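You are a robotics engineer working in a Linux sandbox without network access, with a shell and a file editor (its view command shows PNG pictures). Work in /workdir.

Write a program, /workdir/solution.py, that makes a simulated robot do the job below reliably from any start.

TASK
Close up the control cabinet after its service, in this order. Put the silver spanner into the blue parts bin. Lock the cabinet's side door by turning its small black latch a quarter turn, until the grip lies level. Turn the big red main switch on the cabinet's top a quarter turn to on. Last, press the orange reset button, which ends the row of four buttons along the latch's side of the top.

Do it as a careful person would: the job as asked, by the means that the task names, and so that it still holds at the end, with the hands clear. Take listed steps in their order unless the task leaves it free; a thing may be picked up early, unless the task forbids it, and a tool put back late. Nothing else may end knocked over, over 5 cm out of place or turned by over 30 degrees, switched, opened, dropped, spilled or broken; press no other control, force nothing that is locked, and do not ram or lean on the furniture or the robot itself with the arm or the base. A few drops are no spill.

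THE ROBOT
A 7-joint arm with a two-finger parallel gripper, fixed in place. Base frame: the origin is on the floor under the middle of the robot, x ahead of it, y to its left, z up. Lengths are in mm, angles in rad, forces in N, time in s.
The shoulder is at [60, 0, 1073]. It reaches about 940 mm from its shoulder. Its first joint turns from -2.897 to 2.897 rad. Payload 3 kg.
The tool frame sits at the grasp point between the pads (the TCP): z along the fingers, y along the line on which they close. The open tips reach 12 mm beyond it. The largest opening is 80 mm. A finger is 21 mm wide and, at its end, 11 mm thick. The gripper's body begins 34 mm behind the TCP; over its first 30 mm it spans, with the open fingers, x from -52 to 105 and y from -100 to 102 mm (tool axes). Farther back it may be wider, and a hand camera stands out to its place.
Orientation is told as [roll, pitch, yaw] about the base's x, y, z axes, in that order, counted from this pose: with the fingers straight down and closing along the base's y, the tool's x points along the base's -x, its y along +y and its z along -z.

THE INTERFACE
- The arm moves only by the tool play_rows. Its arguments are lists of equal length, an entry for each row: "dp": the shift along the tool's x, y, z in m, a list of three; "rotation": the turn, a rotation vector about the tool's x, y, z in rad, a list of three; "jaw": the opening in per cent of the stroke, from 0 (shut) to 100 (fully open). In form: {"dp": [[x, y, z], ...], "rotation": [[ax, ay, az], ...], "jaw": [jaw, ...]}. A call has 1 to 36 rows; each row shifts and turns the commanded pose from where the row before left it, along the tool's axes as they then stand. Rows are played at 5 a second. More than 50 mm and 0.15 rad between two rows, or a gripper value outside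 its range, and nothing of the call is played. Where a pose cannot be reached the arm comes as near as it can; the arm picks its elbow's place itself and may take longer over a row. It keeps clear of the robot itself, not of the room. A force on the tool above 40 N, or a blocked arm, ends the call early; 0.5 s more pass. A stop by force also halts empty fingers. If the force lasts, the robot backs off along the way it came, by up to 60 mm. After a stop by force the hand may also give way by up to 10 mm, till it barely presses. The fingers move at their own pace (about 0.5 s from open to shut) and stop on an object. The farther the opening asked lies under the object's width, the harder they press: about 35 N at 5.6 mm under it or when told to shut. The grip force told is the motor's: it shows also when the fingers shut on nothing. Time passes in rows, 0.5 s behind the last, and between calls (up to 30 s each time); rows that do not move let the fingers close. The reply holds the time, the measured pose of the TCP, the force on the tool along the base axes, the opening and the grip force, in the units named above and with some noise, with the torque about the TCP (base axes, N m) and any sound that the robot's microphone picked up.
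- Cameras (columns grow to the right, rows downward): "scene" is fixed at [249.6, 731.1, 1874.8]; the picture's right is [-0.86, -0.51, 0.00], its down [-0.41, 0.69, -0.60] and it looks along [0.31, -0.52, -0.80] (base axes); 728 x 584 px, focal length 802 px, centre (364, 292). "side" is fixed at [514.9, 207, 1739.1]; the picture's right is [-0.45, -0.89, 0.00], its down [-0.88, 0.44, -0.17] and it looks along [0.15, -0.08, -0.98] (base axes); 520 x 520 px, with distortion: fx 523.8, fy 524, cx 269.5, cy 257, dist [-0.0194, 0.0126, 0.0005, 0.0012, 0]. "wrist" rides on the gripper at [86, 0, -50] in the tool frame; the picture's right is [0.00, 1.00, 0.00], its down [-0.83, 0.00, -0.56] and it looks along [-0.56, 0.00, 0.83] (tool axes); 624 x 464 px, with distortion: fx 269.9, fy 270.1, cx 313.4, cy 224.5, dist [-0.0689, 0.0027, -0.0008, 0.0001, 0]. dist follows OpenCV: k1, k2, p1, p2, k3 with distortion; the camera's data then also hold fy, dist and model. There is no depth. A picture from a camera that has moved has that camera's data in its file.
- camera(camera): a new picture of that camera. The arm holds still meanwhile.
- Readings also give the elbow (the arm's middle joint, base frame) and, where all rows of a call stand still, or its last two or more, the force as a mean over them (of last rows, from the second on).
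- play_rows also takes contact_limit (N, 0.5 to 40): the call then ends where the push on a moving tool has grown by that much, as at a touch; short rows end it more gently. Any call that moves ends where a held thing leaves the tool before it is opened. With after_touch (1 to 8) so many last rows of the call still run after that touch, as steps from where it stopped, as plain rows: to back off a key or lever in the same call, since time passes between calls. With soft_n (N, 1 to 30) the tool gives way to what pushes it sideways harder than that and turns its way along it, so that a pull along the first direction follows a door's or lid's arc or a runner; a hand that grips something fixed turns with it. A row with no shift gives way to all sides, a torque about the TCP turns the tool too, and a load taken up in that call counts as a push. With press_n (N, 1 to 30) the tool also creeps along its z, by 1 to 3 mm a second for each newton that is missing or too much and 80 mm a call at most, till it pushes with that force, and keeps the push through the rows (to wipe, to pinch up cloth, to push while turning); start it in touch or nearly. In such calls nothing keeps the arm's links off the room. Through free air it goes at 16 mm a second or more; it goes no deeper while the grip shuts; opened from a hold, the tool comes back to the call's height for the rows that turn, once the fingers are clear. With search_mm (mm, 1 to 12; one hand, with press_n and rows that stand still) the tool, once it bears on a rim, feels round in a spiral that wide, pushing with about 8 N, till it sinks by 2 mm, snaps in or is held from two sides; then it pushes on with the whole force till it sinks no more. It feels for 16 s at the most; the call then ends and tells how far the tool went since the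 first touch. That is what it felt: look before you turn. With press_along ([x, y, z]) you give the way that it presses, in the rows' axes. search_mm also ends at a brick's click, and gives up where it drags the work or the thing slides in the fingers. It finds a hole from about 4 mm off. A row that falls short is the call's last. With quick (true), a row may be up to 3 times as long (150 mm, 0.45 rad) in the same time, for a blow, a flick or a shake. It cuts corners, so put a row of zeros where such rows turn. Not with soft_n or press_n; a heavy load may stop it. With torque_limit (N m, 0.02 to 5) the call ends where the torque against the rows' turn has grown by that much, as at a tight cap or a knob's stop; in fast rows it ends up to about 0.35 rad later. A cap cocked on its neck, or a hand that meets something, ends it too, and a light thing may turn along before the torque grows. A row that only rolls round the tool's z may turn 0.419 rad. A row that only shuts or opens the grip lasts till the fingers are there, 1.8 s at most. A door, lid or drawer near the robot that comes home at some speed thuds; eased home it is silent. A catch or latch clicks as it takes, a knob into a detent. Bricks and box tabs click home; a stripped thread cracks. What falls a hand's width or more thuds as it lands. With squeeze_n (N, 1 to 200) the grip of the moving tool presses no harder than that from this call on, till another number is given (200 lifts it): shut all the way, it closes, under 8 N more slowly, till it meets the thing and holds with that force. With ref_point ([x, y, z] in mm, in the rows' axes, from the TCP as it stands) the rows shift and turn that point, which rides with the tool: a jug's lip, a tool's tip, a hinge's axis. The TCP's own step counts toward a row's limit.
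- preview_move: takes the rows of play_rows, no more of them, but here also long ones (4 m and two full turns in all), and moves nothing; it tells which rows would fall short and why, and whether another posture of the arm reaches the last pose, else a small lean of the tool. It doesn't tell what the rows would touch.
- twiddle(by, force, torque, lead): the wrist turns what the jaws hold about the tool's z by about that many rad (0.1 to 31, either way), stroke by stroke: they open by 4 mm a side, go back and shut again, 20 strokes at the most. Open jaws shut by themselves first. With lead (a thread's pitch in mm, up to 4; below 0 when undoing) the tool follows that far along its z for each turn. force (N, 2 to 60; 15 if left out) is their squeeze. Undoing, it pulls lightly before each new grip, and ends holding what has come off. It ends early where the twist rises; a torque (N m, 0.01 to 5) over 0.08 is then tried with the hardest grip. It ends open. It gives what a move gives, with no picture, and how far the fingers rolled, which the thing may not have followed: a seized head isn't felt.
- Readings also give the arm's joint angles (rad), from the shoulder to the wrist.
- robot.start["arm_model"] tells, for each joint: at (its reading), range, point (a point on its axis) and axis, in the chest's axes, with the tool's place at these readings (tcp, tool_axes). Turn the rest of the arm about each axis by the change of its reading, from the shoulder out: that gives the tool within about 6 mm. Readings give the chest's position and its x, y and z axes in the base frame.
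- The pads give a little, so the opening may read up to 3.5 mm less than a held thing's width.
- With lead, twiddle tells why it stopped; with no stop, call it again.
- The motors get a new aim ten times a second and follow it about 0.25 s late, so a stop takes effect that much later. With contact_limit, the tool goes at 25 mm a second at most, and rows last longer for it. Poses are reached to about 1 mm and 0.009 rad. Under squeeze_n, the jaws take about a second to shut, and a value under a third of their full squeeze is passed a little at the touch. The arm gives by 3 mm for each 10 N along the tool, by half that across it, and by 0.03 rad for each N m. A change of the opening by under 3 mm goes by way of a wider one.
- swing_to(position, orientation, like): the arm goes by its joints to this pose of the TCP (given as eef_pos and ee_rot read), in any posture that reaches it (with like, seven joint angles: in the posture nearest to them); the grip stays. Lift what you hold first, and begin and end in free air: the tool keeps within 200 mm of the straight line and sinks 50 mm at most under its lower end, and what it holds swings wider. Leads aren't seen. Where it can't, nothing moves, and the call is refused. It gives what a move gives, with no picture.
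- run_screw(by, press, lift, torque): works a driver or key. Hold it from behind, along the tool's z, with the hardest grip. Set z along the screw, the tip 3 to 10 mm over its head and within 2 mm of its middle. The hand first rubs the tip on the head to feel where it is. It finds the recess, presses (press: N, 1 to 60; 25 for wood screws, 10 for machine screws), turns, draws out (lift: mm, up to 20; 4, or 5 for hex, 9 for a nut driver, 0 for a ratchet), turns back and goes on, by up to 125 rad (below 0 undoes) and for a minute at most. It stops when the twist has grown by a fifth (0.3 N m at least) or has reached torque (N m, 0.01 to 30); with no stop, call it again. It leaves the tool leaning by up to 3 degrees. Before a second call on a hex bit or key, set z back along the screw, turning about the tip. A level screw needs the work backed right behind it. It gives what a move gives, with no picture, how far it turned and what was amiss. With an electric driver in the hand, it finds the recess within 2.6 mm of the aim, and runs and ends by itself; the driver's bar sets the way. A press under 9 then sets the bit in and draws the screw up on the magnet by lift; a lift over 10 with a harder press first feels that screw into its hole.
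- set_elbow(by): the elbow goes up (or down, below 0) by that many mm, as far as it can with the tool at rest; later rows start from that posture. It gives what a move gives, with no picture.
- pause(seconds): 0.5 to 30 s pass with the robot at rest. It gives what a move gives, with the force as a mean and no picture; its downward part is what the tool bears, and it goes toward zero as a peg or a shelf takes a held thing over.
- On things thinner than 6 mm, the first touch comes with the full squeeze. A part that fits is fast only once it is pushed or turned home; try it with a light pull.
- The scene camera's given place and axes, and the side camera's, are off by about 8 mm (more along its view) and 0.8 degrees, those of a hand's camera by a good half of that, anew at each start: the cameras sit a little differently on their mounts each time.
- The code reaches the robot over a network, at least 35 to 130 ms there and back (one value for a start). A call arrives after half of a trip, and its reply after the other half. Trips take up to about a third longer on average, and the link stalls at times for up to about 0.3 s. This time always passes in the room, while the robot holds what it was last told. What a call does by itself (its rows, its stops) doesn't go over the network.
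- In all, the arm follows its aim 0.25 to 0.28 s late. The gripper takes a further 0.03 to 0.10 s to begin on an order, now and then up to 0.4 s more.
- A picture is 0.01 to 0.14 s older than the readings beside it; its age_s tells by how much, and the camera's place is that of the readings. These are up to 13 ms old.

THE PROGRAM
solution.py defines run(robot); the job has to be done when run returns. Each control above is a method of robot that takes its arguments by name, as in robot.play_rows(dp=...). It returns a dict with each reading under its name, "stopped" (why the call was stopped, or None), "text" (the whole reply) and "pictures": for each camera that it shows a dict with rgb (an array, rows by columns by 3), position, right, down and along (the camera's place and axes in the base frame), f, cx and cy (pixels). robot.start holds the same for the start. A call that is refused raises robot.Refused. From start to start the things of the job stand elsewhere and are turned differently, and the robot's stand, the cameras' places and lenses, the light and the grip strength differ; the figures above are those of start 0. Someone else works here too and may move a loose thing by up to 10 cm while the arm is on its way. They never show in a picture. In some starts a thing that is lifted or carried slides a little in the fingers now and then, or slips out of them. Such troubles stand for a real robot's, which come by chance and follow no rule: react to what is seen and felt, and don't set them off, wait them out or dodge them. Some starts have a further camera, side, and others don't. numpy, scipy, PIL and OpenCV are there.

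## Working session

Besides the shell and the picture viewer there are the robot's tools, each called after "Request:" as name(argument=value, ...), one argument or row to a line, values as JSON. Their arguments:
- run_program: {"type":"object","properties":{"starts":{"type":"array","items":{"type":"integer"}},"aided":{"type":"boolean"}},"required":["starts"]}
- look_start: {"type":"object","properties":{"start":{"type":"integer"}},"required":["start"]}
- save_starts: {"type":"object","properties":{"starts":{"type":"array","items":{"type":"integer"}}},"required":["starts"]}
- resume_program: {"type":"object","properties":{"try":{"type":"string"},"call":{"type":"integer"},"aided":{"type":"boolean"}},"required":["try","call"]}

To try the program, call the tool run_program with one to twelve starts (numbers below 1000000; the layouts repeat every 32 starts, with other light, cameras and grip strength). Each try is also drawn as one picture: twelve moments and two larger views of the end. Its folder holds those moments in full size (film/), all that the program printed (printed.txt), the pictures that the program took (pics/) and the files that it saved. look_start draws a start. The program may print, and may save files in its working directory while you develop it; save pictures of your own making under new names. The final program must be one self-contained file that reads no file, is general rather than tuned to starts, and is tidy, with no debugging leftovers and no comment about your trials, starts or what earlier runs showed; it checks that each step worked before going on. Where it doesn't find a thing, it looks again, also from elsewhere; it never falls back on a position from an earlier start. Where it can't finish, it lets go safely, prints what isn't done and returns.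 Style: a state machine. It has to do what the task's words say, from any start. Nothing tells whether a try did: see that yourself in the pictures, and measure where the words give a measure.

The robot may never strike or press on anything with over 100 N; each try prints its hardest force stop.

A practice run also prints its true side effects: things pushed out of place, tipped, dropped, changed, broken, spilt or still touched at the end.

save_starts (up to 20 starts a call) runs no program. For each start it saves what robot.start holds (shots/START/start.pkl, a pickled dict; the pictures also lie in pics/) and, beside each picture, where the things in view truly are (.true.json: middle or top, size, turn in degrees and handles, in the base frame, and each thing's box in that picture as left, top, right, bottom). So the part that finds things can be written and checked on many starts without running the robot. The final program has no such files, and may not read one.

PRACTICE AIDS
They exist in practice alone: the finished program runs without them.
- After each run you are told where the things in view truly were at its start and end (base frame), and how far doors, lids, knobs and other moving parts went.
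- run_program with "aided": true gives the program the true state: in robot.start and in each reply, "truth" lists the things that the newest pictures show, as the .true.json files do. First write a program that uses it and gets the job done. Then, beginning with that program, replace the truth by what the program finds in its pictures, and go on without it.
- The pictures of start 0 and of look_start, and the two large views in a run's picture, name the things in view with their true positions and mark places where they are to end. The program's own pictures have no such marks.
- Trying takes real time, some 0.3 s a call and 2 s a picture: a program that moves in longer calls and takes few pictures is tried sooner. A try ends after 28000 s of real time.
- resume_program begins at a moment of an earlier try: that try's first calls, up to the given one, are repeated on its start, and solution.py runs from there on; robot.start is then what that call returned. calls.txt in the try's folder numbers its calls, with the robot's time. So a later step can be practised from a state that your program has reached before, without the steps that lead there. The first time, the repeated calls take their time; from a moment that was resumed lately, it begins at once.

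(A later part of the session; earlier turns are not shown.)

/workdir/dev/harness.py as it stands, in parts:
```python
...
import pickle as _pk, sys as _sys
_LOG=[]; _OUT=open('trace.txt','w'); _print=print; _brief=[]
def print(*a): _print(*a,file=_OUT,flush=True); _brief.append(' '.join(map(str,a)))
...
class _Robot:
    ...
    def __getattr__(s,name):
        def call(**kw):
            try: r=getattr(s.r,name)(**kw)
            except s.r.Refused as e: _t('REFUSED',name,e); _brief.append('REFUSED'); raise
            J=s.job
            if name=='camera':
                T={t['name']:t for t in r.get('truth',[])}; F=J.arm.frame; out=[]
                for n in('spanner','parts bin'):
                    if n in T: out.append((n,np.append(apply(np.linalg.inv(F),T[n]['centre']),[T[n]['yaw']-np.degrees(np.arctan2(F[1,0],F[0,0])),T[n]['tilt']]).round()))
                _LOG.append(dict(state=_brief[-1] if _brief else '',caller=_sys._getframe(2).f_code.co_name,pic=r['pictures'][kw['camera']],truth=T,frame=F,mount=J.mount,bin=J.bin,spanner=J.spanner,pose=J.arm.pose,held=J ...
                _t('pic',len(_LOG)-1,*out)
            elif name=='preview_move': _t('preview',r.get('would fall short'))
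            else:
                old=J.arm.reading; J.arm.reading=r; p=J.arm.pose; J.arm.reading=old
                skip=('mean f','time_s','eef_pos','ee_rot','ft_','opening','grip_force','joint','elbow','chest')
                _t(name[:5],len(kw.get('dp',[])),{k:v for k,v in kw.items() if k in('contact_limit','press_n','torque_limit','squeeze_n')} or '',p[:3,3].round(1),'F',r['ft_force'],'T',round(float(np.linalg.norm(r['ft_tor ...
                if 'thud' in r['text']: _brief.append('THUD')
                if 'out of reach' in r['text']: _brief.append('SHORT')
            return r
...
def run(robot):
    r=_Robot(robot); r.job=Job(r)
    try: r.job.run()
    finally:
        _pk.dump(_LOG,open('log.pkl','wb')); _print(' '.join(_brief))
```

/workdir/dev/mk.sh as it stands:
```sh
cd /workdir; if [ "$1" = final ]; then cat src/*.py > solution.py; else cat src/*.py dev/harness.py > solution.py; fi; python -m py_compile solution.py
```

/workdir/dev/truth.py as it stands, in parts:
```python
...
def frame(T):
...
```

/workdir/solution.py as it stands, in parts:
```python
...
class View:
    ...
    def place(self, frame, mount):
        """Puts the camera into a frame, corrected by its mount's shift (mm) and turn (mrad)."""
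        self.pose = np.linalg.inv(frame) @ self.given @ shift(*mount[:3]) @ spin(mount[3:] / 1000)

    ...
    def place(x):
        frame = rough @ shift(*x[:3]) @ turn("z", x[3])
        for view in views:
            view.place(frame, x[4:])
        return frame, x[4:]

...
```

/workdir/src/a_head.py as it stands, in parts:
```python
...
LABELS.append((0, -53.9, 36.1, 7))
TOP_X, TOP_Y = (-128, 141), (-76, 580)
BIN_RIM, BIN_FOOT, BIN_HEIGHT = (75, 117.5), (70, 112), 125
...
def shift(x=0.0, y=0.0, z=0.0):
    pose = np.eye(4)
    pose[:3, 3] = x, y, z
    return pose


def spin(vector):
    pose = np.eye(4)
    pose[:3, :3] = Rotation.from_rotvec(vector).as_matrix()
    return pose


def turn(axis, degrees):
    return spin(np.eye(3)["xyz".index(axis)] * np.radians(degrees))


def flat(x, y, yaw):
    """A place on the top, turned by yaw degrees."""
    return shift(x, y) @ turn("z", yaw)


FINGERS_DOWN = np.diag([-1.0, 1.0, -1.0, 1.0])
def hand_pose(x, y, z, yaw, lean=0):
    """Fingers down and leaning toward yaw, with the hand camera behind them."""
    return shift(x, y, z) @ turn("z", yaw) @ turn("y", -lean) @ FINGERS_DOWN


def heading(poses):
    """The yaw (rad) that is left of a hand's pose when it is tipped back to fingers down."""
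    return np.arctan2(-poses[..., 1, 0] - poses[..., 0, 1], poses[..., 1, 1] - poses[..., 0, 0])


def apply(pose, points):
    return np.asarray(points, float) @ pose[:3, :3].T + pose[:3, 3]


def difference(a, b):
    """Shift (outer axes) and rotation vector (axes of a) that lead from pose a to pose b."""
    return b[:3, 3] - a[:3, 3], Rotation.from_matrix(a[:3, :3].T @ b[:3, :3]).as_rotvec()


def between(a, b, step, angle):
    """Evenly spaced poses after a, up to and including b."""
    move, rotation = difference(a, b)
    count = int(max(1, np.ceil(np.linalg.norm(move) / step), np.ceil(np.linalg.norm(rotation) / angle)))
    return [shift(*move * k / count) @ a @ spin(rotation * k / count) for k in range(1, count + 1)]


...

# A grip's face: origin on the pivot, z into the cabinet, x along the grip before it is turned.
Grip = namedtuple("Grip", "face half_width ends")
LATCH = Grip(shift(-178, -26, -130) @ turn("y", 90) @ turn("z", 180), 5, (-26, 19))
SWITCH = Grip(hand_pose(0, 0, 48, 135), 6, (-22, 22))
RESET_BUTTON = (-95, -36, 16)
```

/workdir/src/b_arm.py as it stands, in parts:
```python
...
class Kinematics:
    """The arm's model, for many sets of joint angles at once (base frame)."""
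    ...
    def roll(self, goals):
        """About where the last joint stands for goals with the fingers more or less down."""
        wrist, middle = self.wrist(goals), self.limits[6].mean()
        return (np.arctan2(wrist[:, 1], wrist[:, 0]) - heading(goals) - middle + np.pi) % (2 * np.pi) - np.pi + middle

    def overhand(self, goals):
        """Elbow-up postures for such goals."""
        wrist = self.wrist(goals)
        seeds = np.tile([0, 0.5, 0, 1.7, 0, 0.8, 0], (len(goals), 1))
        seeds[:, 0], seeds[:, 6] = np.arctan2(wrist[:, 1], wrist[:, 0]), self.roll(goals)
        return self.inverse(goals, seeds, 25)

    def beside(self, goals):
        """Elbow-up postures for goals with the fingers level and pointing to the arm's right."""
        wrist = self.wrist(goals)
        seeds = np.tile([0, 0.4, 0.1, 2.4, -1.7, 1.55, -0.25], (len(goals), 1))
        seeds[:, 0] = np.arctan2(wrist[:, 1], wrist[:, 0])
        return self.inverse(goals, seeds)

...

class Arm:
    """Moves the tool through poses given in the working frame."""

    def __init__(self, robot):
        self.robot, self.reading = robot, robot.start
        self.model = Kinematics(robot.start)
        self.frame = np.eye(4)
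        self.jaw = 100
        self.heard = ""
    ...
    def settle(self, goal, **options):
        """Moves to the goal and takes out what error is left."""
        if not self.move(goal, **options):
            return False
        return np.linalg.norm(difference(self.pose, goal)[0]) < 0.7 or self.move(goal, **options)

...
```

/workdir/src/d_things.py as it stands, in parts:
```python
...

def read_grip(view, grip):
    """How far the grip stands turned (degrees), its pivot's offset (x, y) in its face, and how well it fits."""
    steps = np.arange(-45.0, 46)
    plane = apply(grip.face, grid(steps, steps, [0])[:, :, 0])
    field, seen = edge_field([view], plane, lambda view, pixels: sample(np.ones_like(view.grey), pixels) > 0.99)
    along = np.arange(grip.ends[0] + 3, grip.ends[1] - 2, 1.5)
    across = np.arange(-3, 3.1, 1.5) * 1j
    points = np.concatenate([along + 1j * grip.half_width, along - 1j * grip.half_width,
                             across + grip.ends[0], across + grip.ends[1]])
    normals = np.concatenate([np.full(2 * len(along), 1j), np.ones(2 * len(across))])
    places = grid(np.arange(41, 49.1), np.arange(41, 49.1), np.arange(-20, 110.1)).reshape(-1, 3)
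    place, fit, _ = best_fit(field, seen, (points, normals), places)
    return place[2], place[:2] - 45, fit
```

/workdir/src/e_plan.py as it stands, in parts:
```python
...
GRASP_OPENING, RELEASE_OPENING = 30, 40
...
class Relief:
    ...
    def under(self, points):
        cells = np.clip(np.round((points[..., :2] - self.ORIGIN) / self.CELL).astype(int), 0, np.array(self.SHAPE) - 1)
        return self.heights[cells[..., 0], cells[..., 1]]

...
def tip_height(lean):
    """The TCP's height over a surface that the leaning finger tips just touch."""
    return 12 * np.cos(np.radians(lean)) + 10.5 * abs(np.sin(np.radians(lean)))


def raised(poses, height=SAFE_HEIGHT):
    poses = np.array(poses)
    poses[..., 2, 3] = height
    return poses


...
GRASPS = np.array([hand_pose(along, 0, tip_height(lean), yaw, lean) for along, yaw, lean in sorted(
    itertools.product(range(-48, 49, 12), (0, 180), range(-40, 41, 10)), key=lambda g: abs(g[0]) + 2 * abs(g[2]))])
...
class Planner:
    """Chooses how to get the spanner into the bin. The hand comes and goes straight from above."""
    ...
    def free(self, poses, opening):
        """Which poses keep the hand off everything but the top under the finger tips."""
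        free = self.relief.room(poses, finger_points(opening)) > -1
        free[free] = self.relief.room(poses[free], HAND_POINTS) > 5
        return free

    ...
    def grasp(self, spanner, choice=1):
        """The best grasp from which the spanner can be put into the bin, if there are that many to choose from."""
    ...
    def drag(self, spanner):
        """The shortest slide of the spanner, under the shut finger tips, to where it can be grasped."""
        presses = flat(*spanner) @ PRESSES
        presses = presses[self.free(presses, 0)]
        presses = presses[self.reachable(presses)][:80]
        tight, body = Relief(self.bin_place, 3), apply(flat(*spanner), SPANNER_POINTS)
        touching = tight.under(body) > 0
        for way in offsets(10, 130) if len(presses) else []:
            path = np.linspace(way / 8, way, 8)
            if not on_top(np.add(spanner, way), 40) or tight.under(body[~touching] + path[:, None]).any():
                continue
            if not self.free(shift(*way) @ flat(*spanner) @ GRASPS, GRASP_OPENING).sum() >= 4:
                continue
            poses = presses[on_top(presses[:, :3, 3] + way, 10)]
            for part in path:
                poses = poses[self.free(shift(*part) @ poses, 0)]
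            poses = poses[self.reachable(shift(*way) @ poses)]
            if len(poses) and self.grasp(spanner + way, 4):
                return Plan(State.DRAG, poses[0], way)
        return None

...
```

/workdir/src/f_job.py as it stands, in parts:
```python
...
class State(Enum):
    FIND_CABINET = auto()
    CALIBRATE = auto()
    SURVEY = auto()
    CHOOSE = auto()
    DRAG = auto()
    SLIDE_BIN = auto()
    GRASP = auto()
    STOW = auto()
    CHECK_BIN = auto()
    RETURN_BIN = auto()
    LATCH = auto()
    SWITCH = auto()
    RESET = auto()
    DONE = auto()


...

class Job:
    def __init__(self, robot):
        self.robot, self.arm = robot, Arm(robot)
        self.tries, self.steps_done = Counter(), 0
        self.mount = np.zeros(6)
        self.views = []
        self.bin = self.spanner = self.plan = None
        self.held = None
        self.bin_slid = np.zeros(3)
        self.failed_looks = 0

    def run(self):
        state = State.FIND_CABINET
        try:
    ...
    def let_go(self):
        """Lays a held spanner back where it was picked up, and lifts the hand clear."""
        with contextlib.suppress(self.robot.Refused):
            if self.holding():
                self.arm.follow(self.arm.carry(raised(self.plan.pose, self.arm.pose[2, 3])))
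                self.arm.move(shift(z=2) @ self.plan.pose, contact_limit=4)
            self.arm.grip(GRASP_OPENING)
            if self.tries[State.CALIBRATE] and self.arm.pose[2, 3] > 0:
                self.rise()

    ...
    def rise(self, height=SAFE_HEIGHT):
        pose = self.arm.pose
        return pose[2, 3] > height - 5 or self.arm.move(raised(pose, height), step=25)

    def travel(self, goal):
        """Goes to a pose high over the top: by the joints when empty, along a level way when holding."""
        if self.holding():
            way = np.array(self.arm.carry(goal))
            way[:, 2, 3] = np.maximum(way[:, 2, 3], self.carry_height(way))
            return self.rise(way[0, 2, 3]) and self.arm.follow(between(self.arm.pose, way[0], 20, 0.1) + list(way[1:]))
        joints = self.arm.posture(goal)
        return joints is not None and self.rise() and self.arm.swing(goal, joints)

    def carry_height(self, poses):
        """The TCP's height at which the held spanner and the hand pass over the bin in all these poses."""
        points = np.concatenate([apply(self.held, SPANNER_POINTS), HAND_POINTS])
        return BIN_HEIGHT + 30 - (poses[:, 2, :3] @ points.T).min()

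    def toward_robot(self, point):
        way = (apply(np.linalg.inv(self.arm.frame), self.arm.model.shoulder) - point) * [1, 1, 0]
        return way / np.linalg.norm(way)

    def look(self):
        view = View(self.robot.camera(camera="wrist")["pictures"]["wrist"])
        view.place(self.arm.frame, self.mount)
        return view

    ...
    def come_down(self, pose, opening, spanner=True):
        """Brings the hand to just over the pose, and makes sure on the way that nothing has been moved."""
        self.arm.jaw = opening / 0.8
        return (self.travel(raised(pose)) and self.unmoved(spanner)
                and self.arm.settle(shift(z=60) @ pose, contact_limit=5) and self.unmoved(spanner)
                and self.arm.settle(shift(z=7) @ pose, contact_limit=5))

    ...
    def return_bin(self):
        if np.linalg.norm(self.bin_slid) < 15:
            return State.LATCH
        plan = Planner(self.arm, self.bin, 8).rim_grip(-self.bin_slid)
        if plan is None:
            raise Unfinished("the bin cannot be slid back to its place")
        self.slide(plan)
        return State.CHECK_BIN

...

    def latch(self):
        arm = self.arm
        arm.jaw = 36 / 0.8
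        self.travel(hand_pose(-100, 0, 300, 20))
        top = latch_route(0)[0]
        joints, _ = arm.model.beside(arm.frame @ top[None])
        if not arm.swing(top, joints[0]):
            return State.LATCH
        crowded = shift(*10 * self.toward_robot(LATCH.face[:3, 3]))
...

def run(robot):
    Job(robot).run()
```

View /workdir/dev/v.jpg

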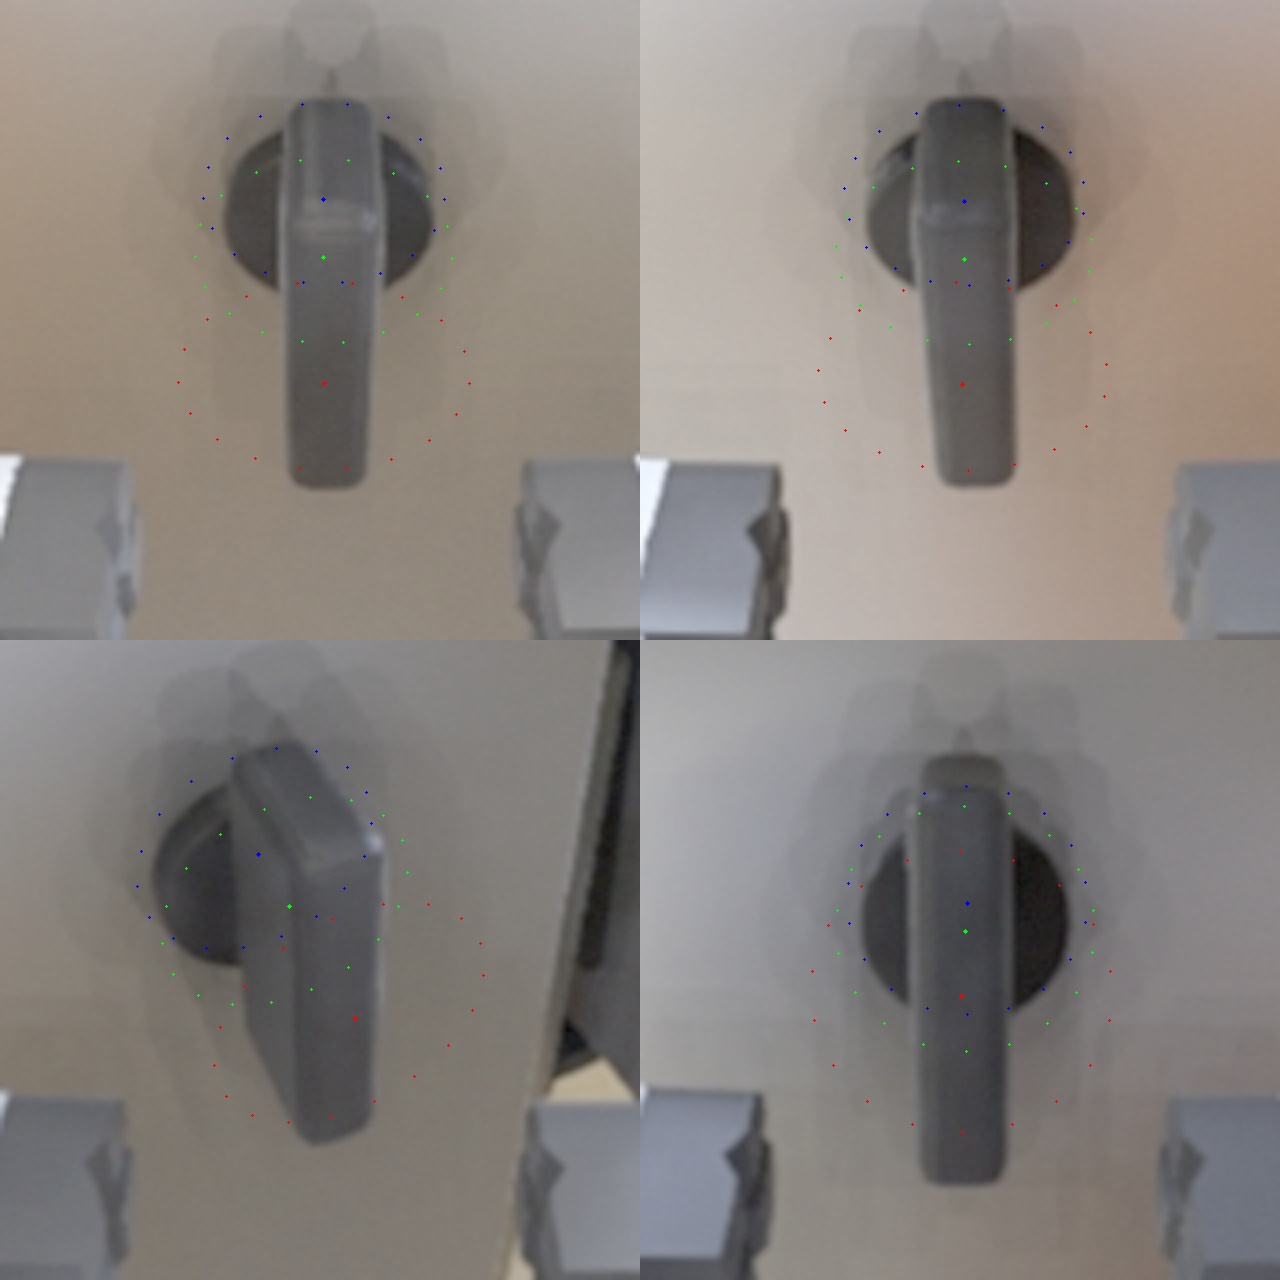

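```bash
cd /workdir; cp -r src dev/src_v1; python - <<'E'
import re
p='src/b_arm.py'; s=open(p).read()
i=s.index('class Arm:')
s=s[:i]+'''def measured_pose(reading):
    pose = shift(*reading["eef_pos"])
    pose[:3, :3] = Rotation.from_euler("xyz", reading["ee_rot"]).as_matrix()
    return pose @ FINGERS_DOWN


class Arm:
    """Moves the tool through poses given in the working frame."""

    def __init__(self, robot):
        self.robot, self.reading = robot, robot.start
        self.model = Kinematics(robot.start)
        self.frame = np.eye(4)
        self.commanded = measured_pose(robot.start)
        self.jaw = 80
        self.clicks = 0

    @property
    def pose(self):
        return np.linalg.inv(self.frame) @ self.commanded

    @property
    def opening(self):
        return self.reading["opening"]

    def note(self, reading, goal=None):
        """Takes in a reply, and tells whether the move ran to its end."""
        self.reading = reading
        self.clicks += any(line.startswith("heard") and "click" in line for line in reading["text"].split("\\n"))
        arrived = not reading["stopped"] and "out of reach" not in reading["text"]
        self.commanded = self.frame @ goal if arrived and goal is not None else measured_pose(reading)
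        return arrived

    def rows(self, poses):
        steps = [np.linalg.inv(a) @ b for a, b in zip([self.pose] + poses, poses)]
        return {"dp": [(step[:3, 3] / 1000).tolist() for step in steps],
                "rotation": [Rotation.from_matrix(step[:3, :3]).as_rotvec().tolist() for step in steps],
                "jaw": [self.jaw / 0.8] * len(steps)}

    def follow(self, poses, **options):
        """Plays the poses as rows and comes to rest. False if the arm was stopped or fell short."""
        poses = list(poses) + [poses[-1]]
        for i in range(0, len(poses), 36):
            part = poses[i:i + 36]
            reply = self.robot.play_rows(**self.rows(part), **options)
            if not self.note(reply, None if "press_n" in options else part[-1]):
                return False
        return True

    def move(self, goal, step=35, angle=0.12, **options):
        return self.follow(between(self.pose, goal, step, angle), **options)

    def grip(self, opening, **options):
        """Sets the fingers and waits till they are there or have stopped on something."""
        self.jaw = opening
        for count in range(4):
            before = self.opening
            self.move(self.pose, **options)
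            if abs(self.opening - opening) < 1.5 or (count and abs(self.opening - before) < 0.7):
                return

    def can_follow(self, poses):
        return "would fall short" not in self.robot.preview_move(**self.rows(poses))

    def carry(self, goal):
        """The way to the goal with the fingers down, turning round the side that the last joint allows."""
        start = self.pose
        yaw_a, yaw_b = heading(start), heading(goal)
        roll_a, roll_b = self.model.roll(self.frame @ np.array([start, goal]))
        yaw_b += 2 * np.pi * np.round((roll_a - roll_b - yaw_b + yaw_a) / (2 * np.pi))
        move, rotation = difference(start, goal @ spin([0, 0, yaw_b - yaw_a]))
        count = int(1 + max(np.linalg.norm(move) / 20, (np.linalg.norm(rotation) + abs(yaw_b - yaw_a)) / 0.11))
        return np.array([shift(*move * t) @ start @ spin(rotation * t) @ spin([0, 0, (yaw_a - yaw_b) * t])
                         for t in np.linspace(0, 1, count + 1)])

    def posture(self, goal):
        """An elbow-up posture for the goal, or None."""
        joints, reached = self.model.overhand(self.frame @ goal[None])
        return joints[0] if reached[0] else None

    def swing(self, goal, joints):
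        """Goes by the joints to the goal, in the given posture."""
        pose = self.frame @ goal @ FINGERS_DOWN
        with warnings.catch_warnings():
            warnings.simplefilter("ignore")
            angles = Rotation.from_matrix(pose[:3, :3]).as_euler("xyz")
        try:
            reply = self.robot.swing_to(position=pose[:3, 3].tolist(), orientation=angles.tolist(),
                                        like=joints.tolist())
        except self.robot.Refused:
            return False
        return self.note(reply, goal) and self.move(goal)


'''
open(p,'w').write(s)

p='src/a_head.py'; s=open(p).read()
i=s.index("# A grip's face")
s=s[:i].rstrip()+'\n\n\n'
open(p,'w').write(s)

p='src/d_things.py'; s=open(p).read()
s=s.replace('''def read_grip(view, grip):
    """How far the grip stands turned (degrees), its pivot's offset (x, y) in its face, and how well it fits."""
''','''# A grip's face: origin on the pivot, z into the cabinet, x along the grip before it is turned.
Grip = namedtuple("Grip", "face half_width ends")
LATCH = Grip(shift(-178, -26, -130) @ turn("y", 90) @ turn("z", 180), 5, (-23, 22))
SWITCH = Grip(hand_pose(0, 0, 48, 135), 6, (-18, 26))


def read_grip(view, grip):
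    """How far the grip stands turned (degrees), or None if it is not to be made out."""
''').replace("    return place[2], place[:2] - 45, fit\n","    return place[2] if fit > 0.35 else None\n")
open(p,'w').write(s)

p='src/a_head.py'; s=open(p).read()
s=s.replace("TOP_X, TOP_Y =","RESET_BUTTON = (-95, -36, 16)\nTOP_X, TOP_Y =")
open(p,'w').write(s)

p='src/e_plan.py'; s=open(p).read()
s=s.replace('''        touching = tight.under(body) > 0
''','''        touching, roomy = tight.under(body) > 0, Planner(self.arm, self.bin_place, 2 * self.margin - 5)
''').replace("if not self.free(shift(*way) @ flat(*spanner) @ GRASPS, GRASP_OPENING).sum() >= 4:","if roomy.free(shift(*way) @ flat(*spanner) @ GRASPS, GRASP_OPENING).sum() < 4:").replace("if len(poses) and self.grasp(spanner + way, 4):","if len(poses) and roomy.grasp(spanner + way, 4):")
open(p,'w').write(s)

p='src/f_job.py'; s=open(p).read()
s=s.replace("    LATCH = auto()\n","    REACH_LATCH = auto()\n    TURN_LATCH = auto()\n")
s=s.replace("return State.LATCH\n        plan = Planner","return State.REACH_LATCH\n        plan = Planner")
s=s.replace("self.arm.settle(","self.arm.move(").replace("self.arm.jaw = opening / 0.8","self.arm.jaw = opening")
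s=s.replace('''            way = np.array(self.arm.carry(goal))
            way[:, 2, 3] = np.maximum(way[:, 2, 3], self.carry_height(way))
            return self.rise(way[0, 2, 3]) and self.arm.follow(between(self.arm.pose, way[0], 20, 0.1) + list(way[1:]))
''','''            way = self.arm.carry(goal)
            way[:, 2, 3] = np.maximum(way[:, 2, 3], self.carry_heights(way))
            return self.arm.follow([pose for a, b in zip([self.arm.pose, *way], way) for pose in between(a, b, 25, 0.14)])
''').replace('''    def carry_height(self, poses):
        """The TCP's height at which the held spanner and the hand pass over the bin in all these poses."""''','''    def carry_heights(self, poses):
        """For each pose, the TCP's height at which the held spanner and the hand pass over the bin."""''').replace("(poses[:, 2, :3] @ points.T).min()","(poses[:, 2, :3] @ points.T).min(1)")
s=s.replace("self.arm.follow(self.arm.carry(raised(self.plan.pose, self.arm.pose[2, 3])))","self.travel(self.plan.pose)")
i=s.index("    def latch(self):"); j=s.index("def run(robot)")
s=s[:i]+'''    def reach_latch(self):
        """Comes down beside the door, leaning the wrist away from the robot's body as far as is needed."""
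        arm = self.arm
        arm.jaw = LATCH_OPENING
        top = latch_route(0)[0]
        if not (self.travel(hand_pose(-100, 0, 300, 20)) and arm.swing(top, arm.model.beside(arm.frame @ top[None])[0][0])):
            return State.REACH_LATCH
        nearer = shift(*10 * self.toward_robot(LATCH.face[:3, 3]))
        self.lean = next((lean for lean in (0, 8, 16, 24) if arm.can_follow([nearer @ pose for pose in latch_route(lean)])), 28)
        if all(arm.move(pose) for pose in latch_route(self.lean)[:3]):
            return State.TURN_LATCH
        self.leave_door()
        return State.REACH_LATCH

    def leave_door(self):
        for pose in latch_route(self.lean)[2::-1]:
            self.arm.move(shift(*difference(self.arm.pose, pose)[0]) @ self.arm.pose)

    def turn_grip(self, grip, clear, holding, opening, squeeze, torque):
        """Looks at the grip and, unless it stands a quarter turn round already, turns it there. True if it stood so."""
        arm = self.arm
        angle = read_grip(self.look(), grip)
        if angle is not None and abs(angle - 90) < 5:
            return True
        start = turn("z", 0 if angle is None or angle < 7 else angle)
        if arm.move(clear @ start) and arm.move(holding @ start, contact_limit=6):
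            arm.grip(0, squeeze_n=squeeze)
            if 6 < arm.opening < 20:
                arm.move(holding @ turn("z", 91.5), angle=0.07, torque_limit=torque)
            arm.grip(opening)
        arm.move(shift(*difference(arm.pose, clear)[0]) @ arm.pose)
        return False

    def turn_latch(self):
        clear, holding = latch_route(self.lean)[2:4]
        if not self.turn_grip(LATCH, clear, holding, LATCH_OPENING, 15, 0.8):
            return State.TURN_LATCH
        self.steps_done = 2
        self.leave_door()
        return State.REACH_SWITCH

    def reach_switch(self):
        self.arm.jaw = SWITCH_OPENING
        arrived = self.travel(raised(OVER_SWITCH, 280)) and self.arm.move(OVER_SWITCH)
        return State.TURN_SWITCH if arrived else State.REACH_SWITCH

    def turn_switch(self):
        if not self.turn_grip(SWITCH, OVER_SWITCH, SWITCH.face @ shift(z=8), SWITCH_OPENING, 200, 1.2):
            return State.TURN_SWITCH
        self.steps_done = 3
        return State.PRESS_RESET

    def press_reset(self):
        arm, clicks = self.arm, self.arm.clicks
        touching = shift(z=tip_height(0)) @ hand_pose(*RESET_BUTTON, 20)
        arm.jaw = 0
        if (self.travel(raised(touching)) and arm.move(shift(z=35) @ touching)
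                and arm.move(shift(z=5) @ touching, contact_limit=4)):
            arm.move(shift(z=-8) @ touching, step=0.8, contact_limit=8)
        self.rise()
        if arm.clicks == clicks:
            return State.PRESS_RESET
        self.steps_done = 4
        return State.DONE


def latch_route(lean):
    """Down beside the door, in to the latch, round a quarter turn and back out."""
    centre = LATCH.face[:3, 3]
    holding = shift(*centre + [5, 0, 0]) @ turn("z", -lean) @ shift(*-centre) @ LATCH.face @ shift(z=-lean / 6)
    clear = holding @ shift(z=-30)
    way_in = [raised(shift(y=70) @ clear, 240), shift(y=70) @ clear, clear, holding]
    return way_in + [pose @ turn("z", 92) for pose in reversed(way_in)]


'''+s[j:]
s=s.replace("    SWITCH = auto()\n    RESET = auto()","    REACH_SWITCH = auto()\n    TURN_SWITCH = auto()\n    PRESS_RESET = auto()")
s=s.replace("\n\nclass Job:",'''OVER_SWITCH = SWITCH.face @ shift(z=-50)
LATCH_OPENING, SWITCH_OPENING = 32, 48


class Job:''').replace("self.failed_looks = 0\n\n    def run","self.failed_looks = 0\n        self.lean = 0\n\n    def run")
open(p,'w').write(s)

p='dev/harness.py'; s=open(p).read()
s=s.replace("old=J.arm.reading; J.arm.reading=r; p=J.arm.pose; J.arm.reading=old","""p=np.linalg.inv(J.arm.frame)@measured_pose(r); T={t['name']:t for t in r.get('truth',[])}; ex=''
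                if J.held is not None and 'spanner' in T:
                    c=apply(np.linalg.inv(measured_pose(r)),T['spanner']['centre']); ex=f"inhand {c.round()} vs {apply(J.held,[0,0,4]).round()} tilt {T['spanner']['tilt']} vs {np.degrees(np.arccos(np.clip((p@J.held)[2,2],-1,1))):.0f}"
                for n in('spanner','parts bin'):
                    if n in T:
                        c=np.array(T[n]['centre']); k=_LAST.get(n,c); _LAST[n]=c
                        if np.linalg.norm(c-k)>6 and (n!='spanner' or J.held is None): ex+=f' MOVED {n} {(c-k).round()}'; _brief.append(f'[{n[-3:]}{np.linalg.norm(c-k):.0f}]')""")
s=s.replace("if not l.startswith(skip)] or '')","if not l.startswith(skip)] or '',ex)").replace("_LOG=[];","_LOG=[]; _LAST={};")
s=s.replace("""                _LOG.append(dict""","""                for n in('spanner','parts bin'):
                    if n in T:
                        c=np.array(T[n]['centre']); k=_LAST.get(n,c); _LAST[n]=c
                        if np.linalg.norm(c-k)>6 and (n!='spanner' or J.held is None): out.append(f' MOVED {n} {(c-k).round()}'); _brief.append(f'[{n[-3:]}{np.linalg.norm(c-k):.0f}]')
                _LOG.append(dict""")
s=s.replace("_print(' '.join(_brief))","_print(' '.join(_brief).replace('FIND_CABINET CALIBRATE SURVEY CHOOSE','..').replace('RETURN_BIN REACH_LATCH TURN_LATCH TURN_LATCH REACH_SWITCH TURN_SWITCH TURN_SWITCH PRESS_RESET The cabinet is closed up.','..ok'))")
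open(p,'w').write(s)
E
sh dev/mk.sh; python -m pyflakes solution.py 2>/dev/null | head
```

```text
(no output)
```

Request:
run_program(
  starts=[9,12,28,24,3,15],
  aided=true,
)

```text
start 9: the program ran to its end; ended at 317 s after 184 calls; force stops 0; side effects: none; picture: runs/013_start9/film.png
truly, at the start (base frame, mm): spanner middle [620.0, 426.0, 734.0], turned 0.0 degrees; parts bin middle [647.0, 532.0, 792.0], turned -89.0 degrees; cabinet latch middle [466.0, 238.0, 602.0], turned to 0.0 degrees (shut 0.0, open 90.0); main switch middle [616.0, 265.0, 753.0], turned to 0.0 degrees (shut 0.0, open 90.0); reset button middle [522.0, 228.0, 743.0], slid to -0.0 (shut 0.0, open 4.0); belt stop button middle [522.0, 272.0, 738.0], slid to -0.0 (shut 0.0, open 4.0); belt back button middle [522.0, 322.0, 738.0], slid to -0.0 (shut 0.0, open 4.0); belt start button middle [522.0, 372.0, 738.0], slid to -0.0 (shut 0.0, open 4.0)
truly, at the end (base frame, mm): spanner middle [672.0, 537.0, 738.0], turned 15.0 degrees; parts bin middle [646.0, 536.0, 792.0], turned -89.0 degrees; cabinet latch middle [466.0, 236.0, 600.0], turned to 90.0 degrees (shut 0.0, open 90.0); main switch middle [618.0, 265.0, 753.0], turned to 90.0 degrees (shut 0.0, open 90.0); reset button middle [522.0, 228.0, 743.0], slid to -0.0 (shut 0.0, open 4.0); belt stop button middle [522.0, 272.0, 738.0], slid to -0.0 (shut 0.0, open 4.0); belt back button middle [522.0, 322.0, 738.0], slid to -0.0 (shut 0.0, open 4.0); belt start button middle [522.0, 372.0, 738.0], slid to -0.0 (shut 0.0, open 4.0); vacuum on button middle [712.0, 228.0, 743.0], slid to -0.0 (shut 0.0, open 4.0); vacuum off button middle [712.0, 272.0, 738.0], slid to -0.0 (shut 0.0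, open 4.0); lift down button middle [712.0, 322.0, 738.0], slid to -0.0 (shut 0.0, open 4.0); lift up button middle [712.0, 372.0, 738.0], slid to -0.0 (shut 0.0, open 4.0); control pendant middle [611.0, 138.0, 602.0], turned 0.0 degrees; pendant power button middle [733.0, 116.0, 667.0], slid to -0.0 (shut 0.0, open 3.0); emergency stop middle [733.0, 94.0, 613.0], slid to 0.0 (shut 0.0, open 7.0)
truly, parts that move: cabinet latch turns from 0 (shut) to 90 (open) degrees: 0 at the start, 0 to 90 on the way, 90 at the end; main switch turns from 0 (shut) to 90 (open) degrees: 0 at the start, 0 to 90 on the way, 90 at the end; reset button slides from 0 (shut) to 4 (open) mm: -0 at the start, -0 to 3 on the way, -0 at the end; belt stop button slides from 0 (shut) to 4 (open) mm: -0 at the start, -0 to -0 on the way, -0 at the end; belt back button slides from 0 (shut) to 4 (open) mm: -0 at the start, -0 to -0 on the way, -0 at the end; belt start button slides from 0 (shut) to 4 (open) mm: -0 at the start, -0 to -0 on the way, -0 at the end; vacuum off button slides from 0 (shut) to 4 (open) mm: -0 at the start, -0 to -0 on the way, -0 at the end; vacuum on button slides from 0 (shut) to 4 (open) mm: -0 at the start, -0 to -0 on the way, -0 at the end
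.. SLIDE_BIN [bin89] SURVEY CHOOSE GRASP STOW [ner92] CHECK_BIN RETURN_BIN [ner89] [bin90] CHECK_BIN SURVEY CHECK_BIN SURVEY CHECK_BIN RETURN_BIN REACH_LATCH SHORT SHORT REACH_LATCH SHORT SHORT REACH_LATCH TURN_LATCH SHORT TURN_LATCH SHORT REACH_SWITCH TURN_SWITCH TURN_SWITCH PRESS_RESET The cabinet is closed up.

start 12: the program ran to its end; ended at 168 s after 89 calls; force stops 0; side effects: none; picture: runs/013_start12/film.png
truly, at the start (base frame, mm): spanner middle [520.0, 517.0, 734.0], turned 0.0 degrees; parts bin middle [560.0, 691.0, 792.0], turned 136.0 degrees; cabinet latch middle [366.0, 338.0, 602.0], turned to 0.0 degrees (shut 0.0, open 90.0); main switch middle [516.0, 365.0, 753.0], turned to 0.0 degrees (shut 0.0, open 90.0); reset button middle [422.0, 328.0, 743.0], slid to -0.0 (shut 0.0, open 4.0)
truly, at the end (base frame, mm): spanner middle [543.0, 673.0, 738.0], turned 48.0 degrees; parts bin middle [560.0, 691.0, 792.0], turned 136.0 degrees; cabinet latch middle [366.0, 336.0, 600.0], turned to 90.0 degrees (shut 0.0, open 90.0); main switch middle [518.0, 365.0, 753.0], turned to 90.0 degrees (shut 0.0, open 90.0); reset button middle [422.0, 328.0, 743.0], slid to -0.0 (shut 0.0, open 4.0); belt stop button middle [422.0, 372.0, 738.0], slid to -0.0 (shut 0.0, open 4.0); belt back button middle [422.0, 422.0, 738.0], slid to -0.0 (shut 0.0, open 4.0); belt start button middle [422.0, 472.0, 738.0], slid to -0.0 (shut 0.0, open 4.0); vacuum on button middle [612.0, 328.0, 743.0], slid to -0.0 (shut 0.0, open 4.0); vacuum off button middle [612.0, 372.0, 738.0], slid to -0.0 (shut 0.0, open 4.0); lift down button middle [612.0, 422.0, 738.0], slid to -0.0 (shut 0.0, open 4.0); lift up button middle [612.0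, 472.0, 738.0], slid to -0.0 (shut 0.0, open 4.0); control pendant middle [511.0, 238.0, 602.0], turned 0.0 degrees; emergency stop middle [633.0, 194.0, 613.0], slid to 0.0 (shut 0.0, open 7.0)
truly, parts that move: cabinet latch turns from 0 (shut) to 90 (open) degrees: 0 at the start, 0 to 90 on the way, 90 at the end; main switch turns from 0 (shut) to 90 (open) degrees: 0 at the start, 0 to 90 on the way, 90 at the end; reset button slides from 0 (shut) to 4 (open) mm: -0 at the start, -0 to 2.9 on the way, -0 at the end; belt stop button slides from 0 (shut) to 4 (open) mm: -0 at the start, -0 to -0 on the way, -0 at the end; belt back button slides from 0 (shut) to 4 (open) mm: -0 at the start, -0 to -0 on the way, -0 at the end; vacuum off button slides from 0 (shut) to 4 (open) mm: -0 at the start, -0 to -0 on the way, -0 at the end; lift down button slides from 0 (shut) to 4 (open) mm: -0 at the start, -0 to -0 on the way, -0 at the end; vacuum on button slides from 0 (shut) to 4 (open) mm: -0 at the start, -0 to -0 on the way, -0 at the end
.. DRAG [ner71] CHOOSE GRASP STOW [ner66] CHECK_BIN ..ok

start 28: the program ran to its end; ended at 350 s after 199 calls; force stops 0; side effects: none; picture: runs/013_start28/film.png
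truly, at the start (base frame, mm): spanner middle [799.0, -290.0, 734.0], turned -45.0 degrees; parts bin middle [921.0, -143.0, 792.0], turned 127.0 degrees; cabinet latch middle [568.0, -302.0, 602.0], turned to 0.0 degrees (shut 0.0, open 90.0); main switch middle [694.0, -389.0, 753.0], turned to 0.0 degrees (shut 0.0, open 90.0); reset button middle [601.0, -349.0, 743.0], slid to -0.0 (shut 0.0, open 4.0)
truly, at the end (base frame, mm): spanner middle [755.0, -217.0, 734.0], turned -44.0 degrees; parts bin middle [921.0, -143.0, 792.0], turned 127.0 degrees; cabinet latch middle [568.0, -302.0, 602.0], turned to 0.0 degrees (shut 0.0, open 90.0); main switch middle [694.0, -389.0, 753.0], turned to 0.0 degrees (shut 0.0, open 90.0); reset button middle [601.0, -349.0, 743.0], slid to -0.0 (shut 0.0, open 4.0); belt start button middle [703.0, -247.0, 738.0], slid to -0.0 (shut 0.0, open 4.0); belt back button middle [668.0, -283.0, 738.0], slid to -0.0 (shut 0.0, open 4.0); lift up button middle [837.0, -382.0, 738.0], slid to -0.0 (shut 0.0, open 4.0); lift down button middle [802.0, -417.0, 738.0], slid to -0.0 (shut 0.0, open 4.0); belt stop button middle [632.0, -318.0, 738.0], slid to -0.0 (shut 0.0, open 4.0); vacuum off button middle [767.0, -452.0, 738.0], slid to -0.0 (shut 0.0, open 4.0); vacuum on button middle [736.0, -483.0, 743.0], slid to -0.0 (shut 0.0, open 4.0)
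truly, parts that move: cabinet latch turns from 0 (shut) to 90 (open) degrees: 0 at the start, 0 to 0 on the way, 0 at the end; main switch turns from 0 (shut) to 90 (open) degrees: 0 at the start, 0 to 0 on the way, 0 at the end; reset button slides from 0 (shut) to 4 (open) mm: -0 at the start, -0 to -0 on the way, -0 at the end; vacuum off button slides from 0 (shut) to 4 (open) mm: -0 at the start, -0 to -0 on the way, -0 at the end; lift down button slides from 0 (shut) to 4 (open) mm: -0 at the start, -0 to -0 on the way, -0 at the end; belt stop button slides from 0 (shut) to 4 (open) mm: -0 at the start, -0 to -0 on the way, -0 at the end; belt back button slides from 0 (shut) to 4 (open) mm: -0 at the start, -0 to -0 on the way, -0 at the end; vacuum on button slides from 0 (shut) to 4 (open) mm: -0 at the start, -0 to -0 on the way, -0 at the end
.. DRAG [ner85] CHOOSE GRASP SURVEY CHOOSE GRASP SURVEY CHOOSE GRASP SURVEY CHOOSE GRASP SURVEY CHOOSE GRASP SURVEY CHOOSE GRASP SURVEY CHOOSE GRASP SURVEY CHOOSE GRASP SURVEY CHOOSE Stopped: GRASP keeps failing. Not done: put the spanner into the bin; lock the door; turn the main switch on; press the reset button.

start 24: the program ran to its end; ended at 197 s after 111 calls; force stops 0; side effects: none; picture: runs/013_start24/film.png
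truly, at the start (base frame, mm): spanner middle [351.0, 681.0, 734.0], turned 17.0 degrees; parts bin middle [430.0, 844.0, 792.0], turned -109.0 degrees; cabinet latch middle [266.0, 438.0, 602.0], turned to 0.0 degrees (shut 0.0, open 90.0); main switch middle [416.0, 465.0, 753.0], turned to 0.0 degrees (shut 0.0, open 90.0); reset button middle [322.0, 428.0, 743.0], slid to -0.0 (shut 0.0, open 4.0)
truly, at the end (base frame, mm): spanner middle [463.0, 836.0, 738.0], turned 131.0 degrees; parts bin middle [430.0, 844.0, 792.0], turned -109.0 degrees; cabinet latch middle [266.0, 436.0, 600.0], turned to 90.0 degrees (shut 0.0, open 90.0); main switch middle [418.0, 465.0, 753.0], turned to 90.0 degrees (shut 0.0, open 90.0); reset button middle [322.0, 428.0, 743.0], slid to -0.0 (shut 0.0, open 4.0); belt stop button middle [322.0, 472.0, 738.0], slid to -0.0 (shut 0.0, open 4.0); belt back button middle [322.0, 522.0, 738.0], slid to -0.0 (shut 0.0, open 4.0); belt start button middle [322.0, 572.0, 738.0], slid to -0.0 (shut 0.0, open 4.0); vacuum on button middle [512.0, 428.0, 743.0], slid to -0.0 (shut 0.0, open 4.0); vacuum off button middle [512.0, 472.0, 738.0], slid to -0.0 (shut 0.0, open 4.0); lift down button middle [512.0, 522.0, 738.0], slid to -0.0 (shut 0.0, open 4.0); lift up button middle [512.0, 572.0, 738.0], slid to -0.0 (shut 0.0, open 4.0); control pendant middle [411.0, 338.0, 602.0], turned 0.0 degrees; emergency stop middle [533.0, 294.0, 613.0], slid to 0.0 (shut 0.0, open 7.0)
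truly, parts that move: cabinet latch turns from 0 (shut) to 90 (open) degrees: 0 at the start, 0 to 90 on the way, 90 at the end; main switch turns from 0 (shut) to 90 (open) degrees: 0 at the start, 0 to 90 on the way, 90 at the end; reset button slides from 0 (shut) to 4 (open) mm: -0 at the start, -0 to 2.7 on the way, -0 at the end; belt stop button slides from 0 (shut) to 4 (open) mm: -0 at the start, -0 to -0 on the way, -0 at the end; vacuum on button slides from 0 (shut) to 4 (open) mm: -0 at the start, -0 to -0 on the way, -0 at the end; vacuum off button slides from 0 (shut) to 4 (open) mm: -0 at the start, -0 to -0 on the way, -0 at the end; belt back button slides from 0 (shut) to 4 (open) mm: -0 at the start, -0 to -0 on the way, -0 at the end; lift down button slides from 0 (shut) to 4 (open) mm: -0 at the start, -0 to -0 on the way, -0 at the end
FIND_CABINET CALIBRATE SURVEY SURVEY SURVEY CHOOSE GRASP STOW STOW [ner123] CHECK_BIN ..ok

start 3: the program ran to its end; ended at 336 s after 191 calls; force stops 1, the hardest at 40 N; side effects: none; picture: runs/013_start3/film.png
truly, at the start (base frame, mm): spanner middle [167.0, 752.0, 734.0], turned -97.0 degrees; parts bin middle [13.0, 885.0, 792.0], turned 111.0 degrees; cabinet latch middle [232.0, 498.0, 602.0], turned to 0.0 degrees (shut 0.0, open 90.0); main switch middle [319.0, 623.0, 753.0], turned to 0.0 degrees (shut 0.0, open 90.0); reset button middle [279.0, 530.0, 743.0], slid to -0.0 (shut 0.0, open 4.0)
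truly, at the end (base frame, mm): spanner middle [26.0, 871.0, 738.0], turned -160.0 degrees; parts bin middle [13.0, 885.0, 792.0], turned 111.0 degrees; cabinet latch middle [233.0, 496.0, 600.0], turned to 88.9 degrees (shut 0.0, open 90.0); main switch middle [320.0, 624.0, 753.0], turned to 90.0 degrees (shut 0.0, open 90.0); reset button middle [279.0, 530.0, 743.0], slid to -0.0 (shut 0.0, open 4.0); belt stop button middle [247.0, 561.0, 738.0], slid to -0.0 (shut 0.0, open 4.0); belt back button middle [212.0, 597.0, 738.0], slid to -0.0 (shut 0.0, open 4.0); belt start button middle [177.0, 632.0, 738.0], slid to -0.0 (shut 0.0, open 4.0); vacuum on button middle [413.0, 665.0, 743.0], slid to -0.0 (shut 0.0, open 4.0); vacuum off button middle [382.0, 696.0, 738.0], slid to -0.0 (shut 0.0, open 4.0); lift down button middle [346.0, 731.0, 738.0], slid to -0.0 (shut 0.0, open 4.0); lift up button middle [311.0, 767.0, 738.0], slid to -0.0 (shut 0.0, open 4.0); control pendant middle [405.0, 529.0, 602.0], turned 45.0 degrees; emergency stop middle [522.0, 585.0, 613.0], slid to 0.0 (shut 0.0, open 7.0)
truly, parts that move: cabinet latch turns from 0 (shut) to 90 (open) degrees: 0 at the start, 0 to 90 on the way, 88.9 at the end; main switch turns from 0 (shut) to 90 (open) degrees: 0 at the start, 0 to 90 on the way, 90 at the end; reset button slides from 0 (shut) to 4 (open) mm: -0 at the start, -0 to 2.8 on the way, -0 at the end; belt stop button slides from 0 (shut) to 4 (open) mm: -0 at the start, -0 to -0 on the way, -0 at the end; vacuum off button slides from 0 (shut) to 4 (open) mm: -0 at the start, -0 to -0 on the way, -0 at the end; vacuum on button slides from 0 (shut) to 4 (open) mm: -0 at the start, -0 to -0 on the way, -0 at the end; belt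 back button slides from 0 (shut) to 4 (open) mm: -0 at the start, -0 to -0 on the way, -0 at the end; lift down button slides from 0 (shut) to 4 (open) mm: -0 at the start, -0 to -0 on the way, -0 at the end
.. GRASP [ner63] SURVEY CHOOSE GRASP STOW CHECK_BIN SURVEY CHOOSE GRASP STOW CHECK_BIN SURVEY CHOOSE GRASP STOW CHECK_BIN SURVEY CHOOSE GRASP STOW [ner121] CHECK_BIN ..ok

start 15: the program ran to its end; ended at 146 s after 79 calls; force stops 0; side effects: none; picture: runs/013_start15/film.png
truly, at the start (base frame, mm): spanner middle [615.0, 499.0, 734.0], turned 51.0 degrees; parts bin middle [570.0, 700.0, 792.0], turned -90.0 degrees; cabinet latch middle [416.0, 288.0, 602.0], turned to 0.0 degrees (shut 0.0, open 90.0); main switch middle [566.0, 315.0, 753.0], turned to 0.0 degrees (shut 0.0, open 90.0); reset button middle [472.0, 278.0, 743.0], slid to -0.0 (shut 0.0, open 4.0); belt stop button middle [472.0, 322.0, 738.0], slid to -0.0 (shut 0.0, open 4.0); belt back button middle [472.0, 372.0, 738.0], slid to -0.0 (shut 0.0, open 4.0)
truly, at the end (base frame, mm): spanner middle [579.0, 697.0, 738.0], turned -166.0 degrees; parts bin middle [570.0, 700.0, 792.0], turned -90.0 degrees; cabinet latch middle [416.0, 286.0, 600.0], turned to 90.0 degrees (shut 0.0, open 90.0); main switch middle [568.0, 315.0, 753.0], turned to 90.0 degrees (shut 0.0, open 90.0); reset button middle [472.0, 278.0, 743.0], slid to -0.0 (shut 0.0, open 4.0); belt stop button middle [472.0, 322.0, 738.0], slid to -0.0 (shut 0.0, open 4.0); belt back button middle [472.0, 372.0, 738.0], slid to -0.0 (shut 0.0, open 4.0); belt start button middle [472.0, 422.0, 738.0], slid to -0.0 (shut 0.0, open 4.0); vacuum on button middle [662.0, 278.0, 743.0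], slid to -0.0 (shut 0.0, open 4.0); vacuum off button middle [662.0, 322.0, 738.0], slid to -0.0 (shut 0.0, open 4.0); lift down button middle [662.0, 372.0, 738.0], slid to -0.0 (shut 0.0, open 4.0); lift up button middle [662.0, 422.0, 738.0], slid to -0.0 (shut 0.0, open 4.0); control pendant middle [561.0, 188.0, 602.0], turned 0.0 degrees; emergency stop middle [683.0, 144.0, 613.0], slid to 0.0 (shut 0.0, open 7.0)
truly, parts that move: cabinet latch turns from 0 (shut) to 90 (open) degrees: 0 at the start, 0 to 90 on the way, 90 at the end; main switch turns from 0 (shut) to 90 (open) degrees: 0 at the start, 0 to 90 on the way, 90 at the end; reset button slides from 0 (shut) to 4 (open) mm: -0 at the start, -0 to 2.9 on the way, -0 at the end; belt stop button slides from 0 (shut) to 4 (open) mm: -0 at the start, -0 to -0 on the way, -0 at the end; belt back button slides from 0 (shut) to 4 (open) mm: -0 at the start, -0 to -0 on the way, -0 at the end; vacuum off button slides from 0 (shut) to 4 (open) mm: -0 at the start, -0 to -0 on the way, -0 at the end; vacuum on button slides from 0 (shut) to 4 (open) mm: -0 at the start, -0 to -0 on the way, -0 at the end; lift down button slides from 0 (shut) to 4 (open) mm: -0 at the start, -0 to -0 on the way, -0 at the end
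.. GRASP STOW [ner79] CHECK_BIN ..ok
```

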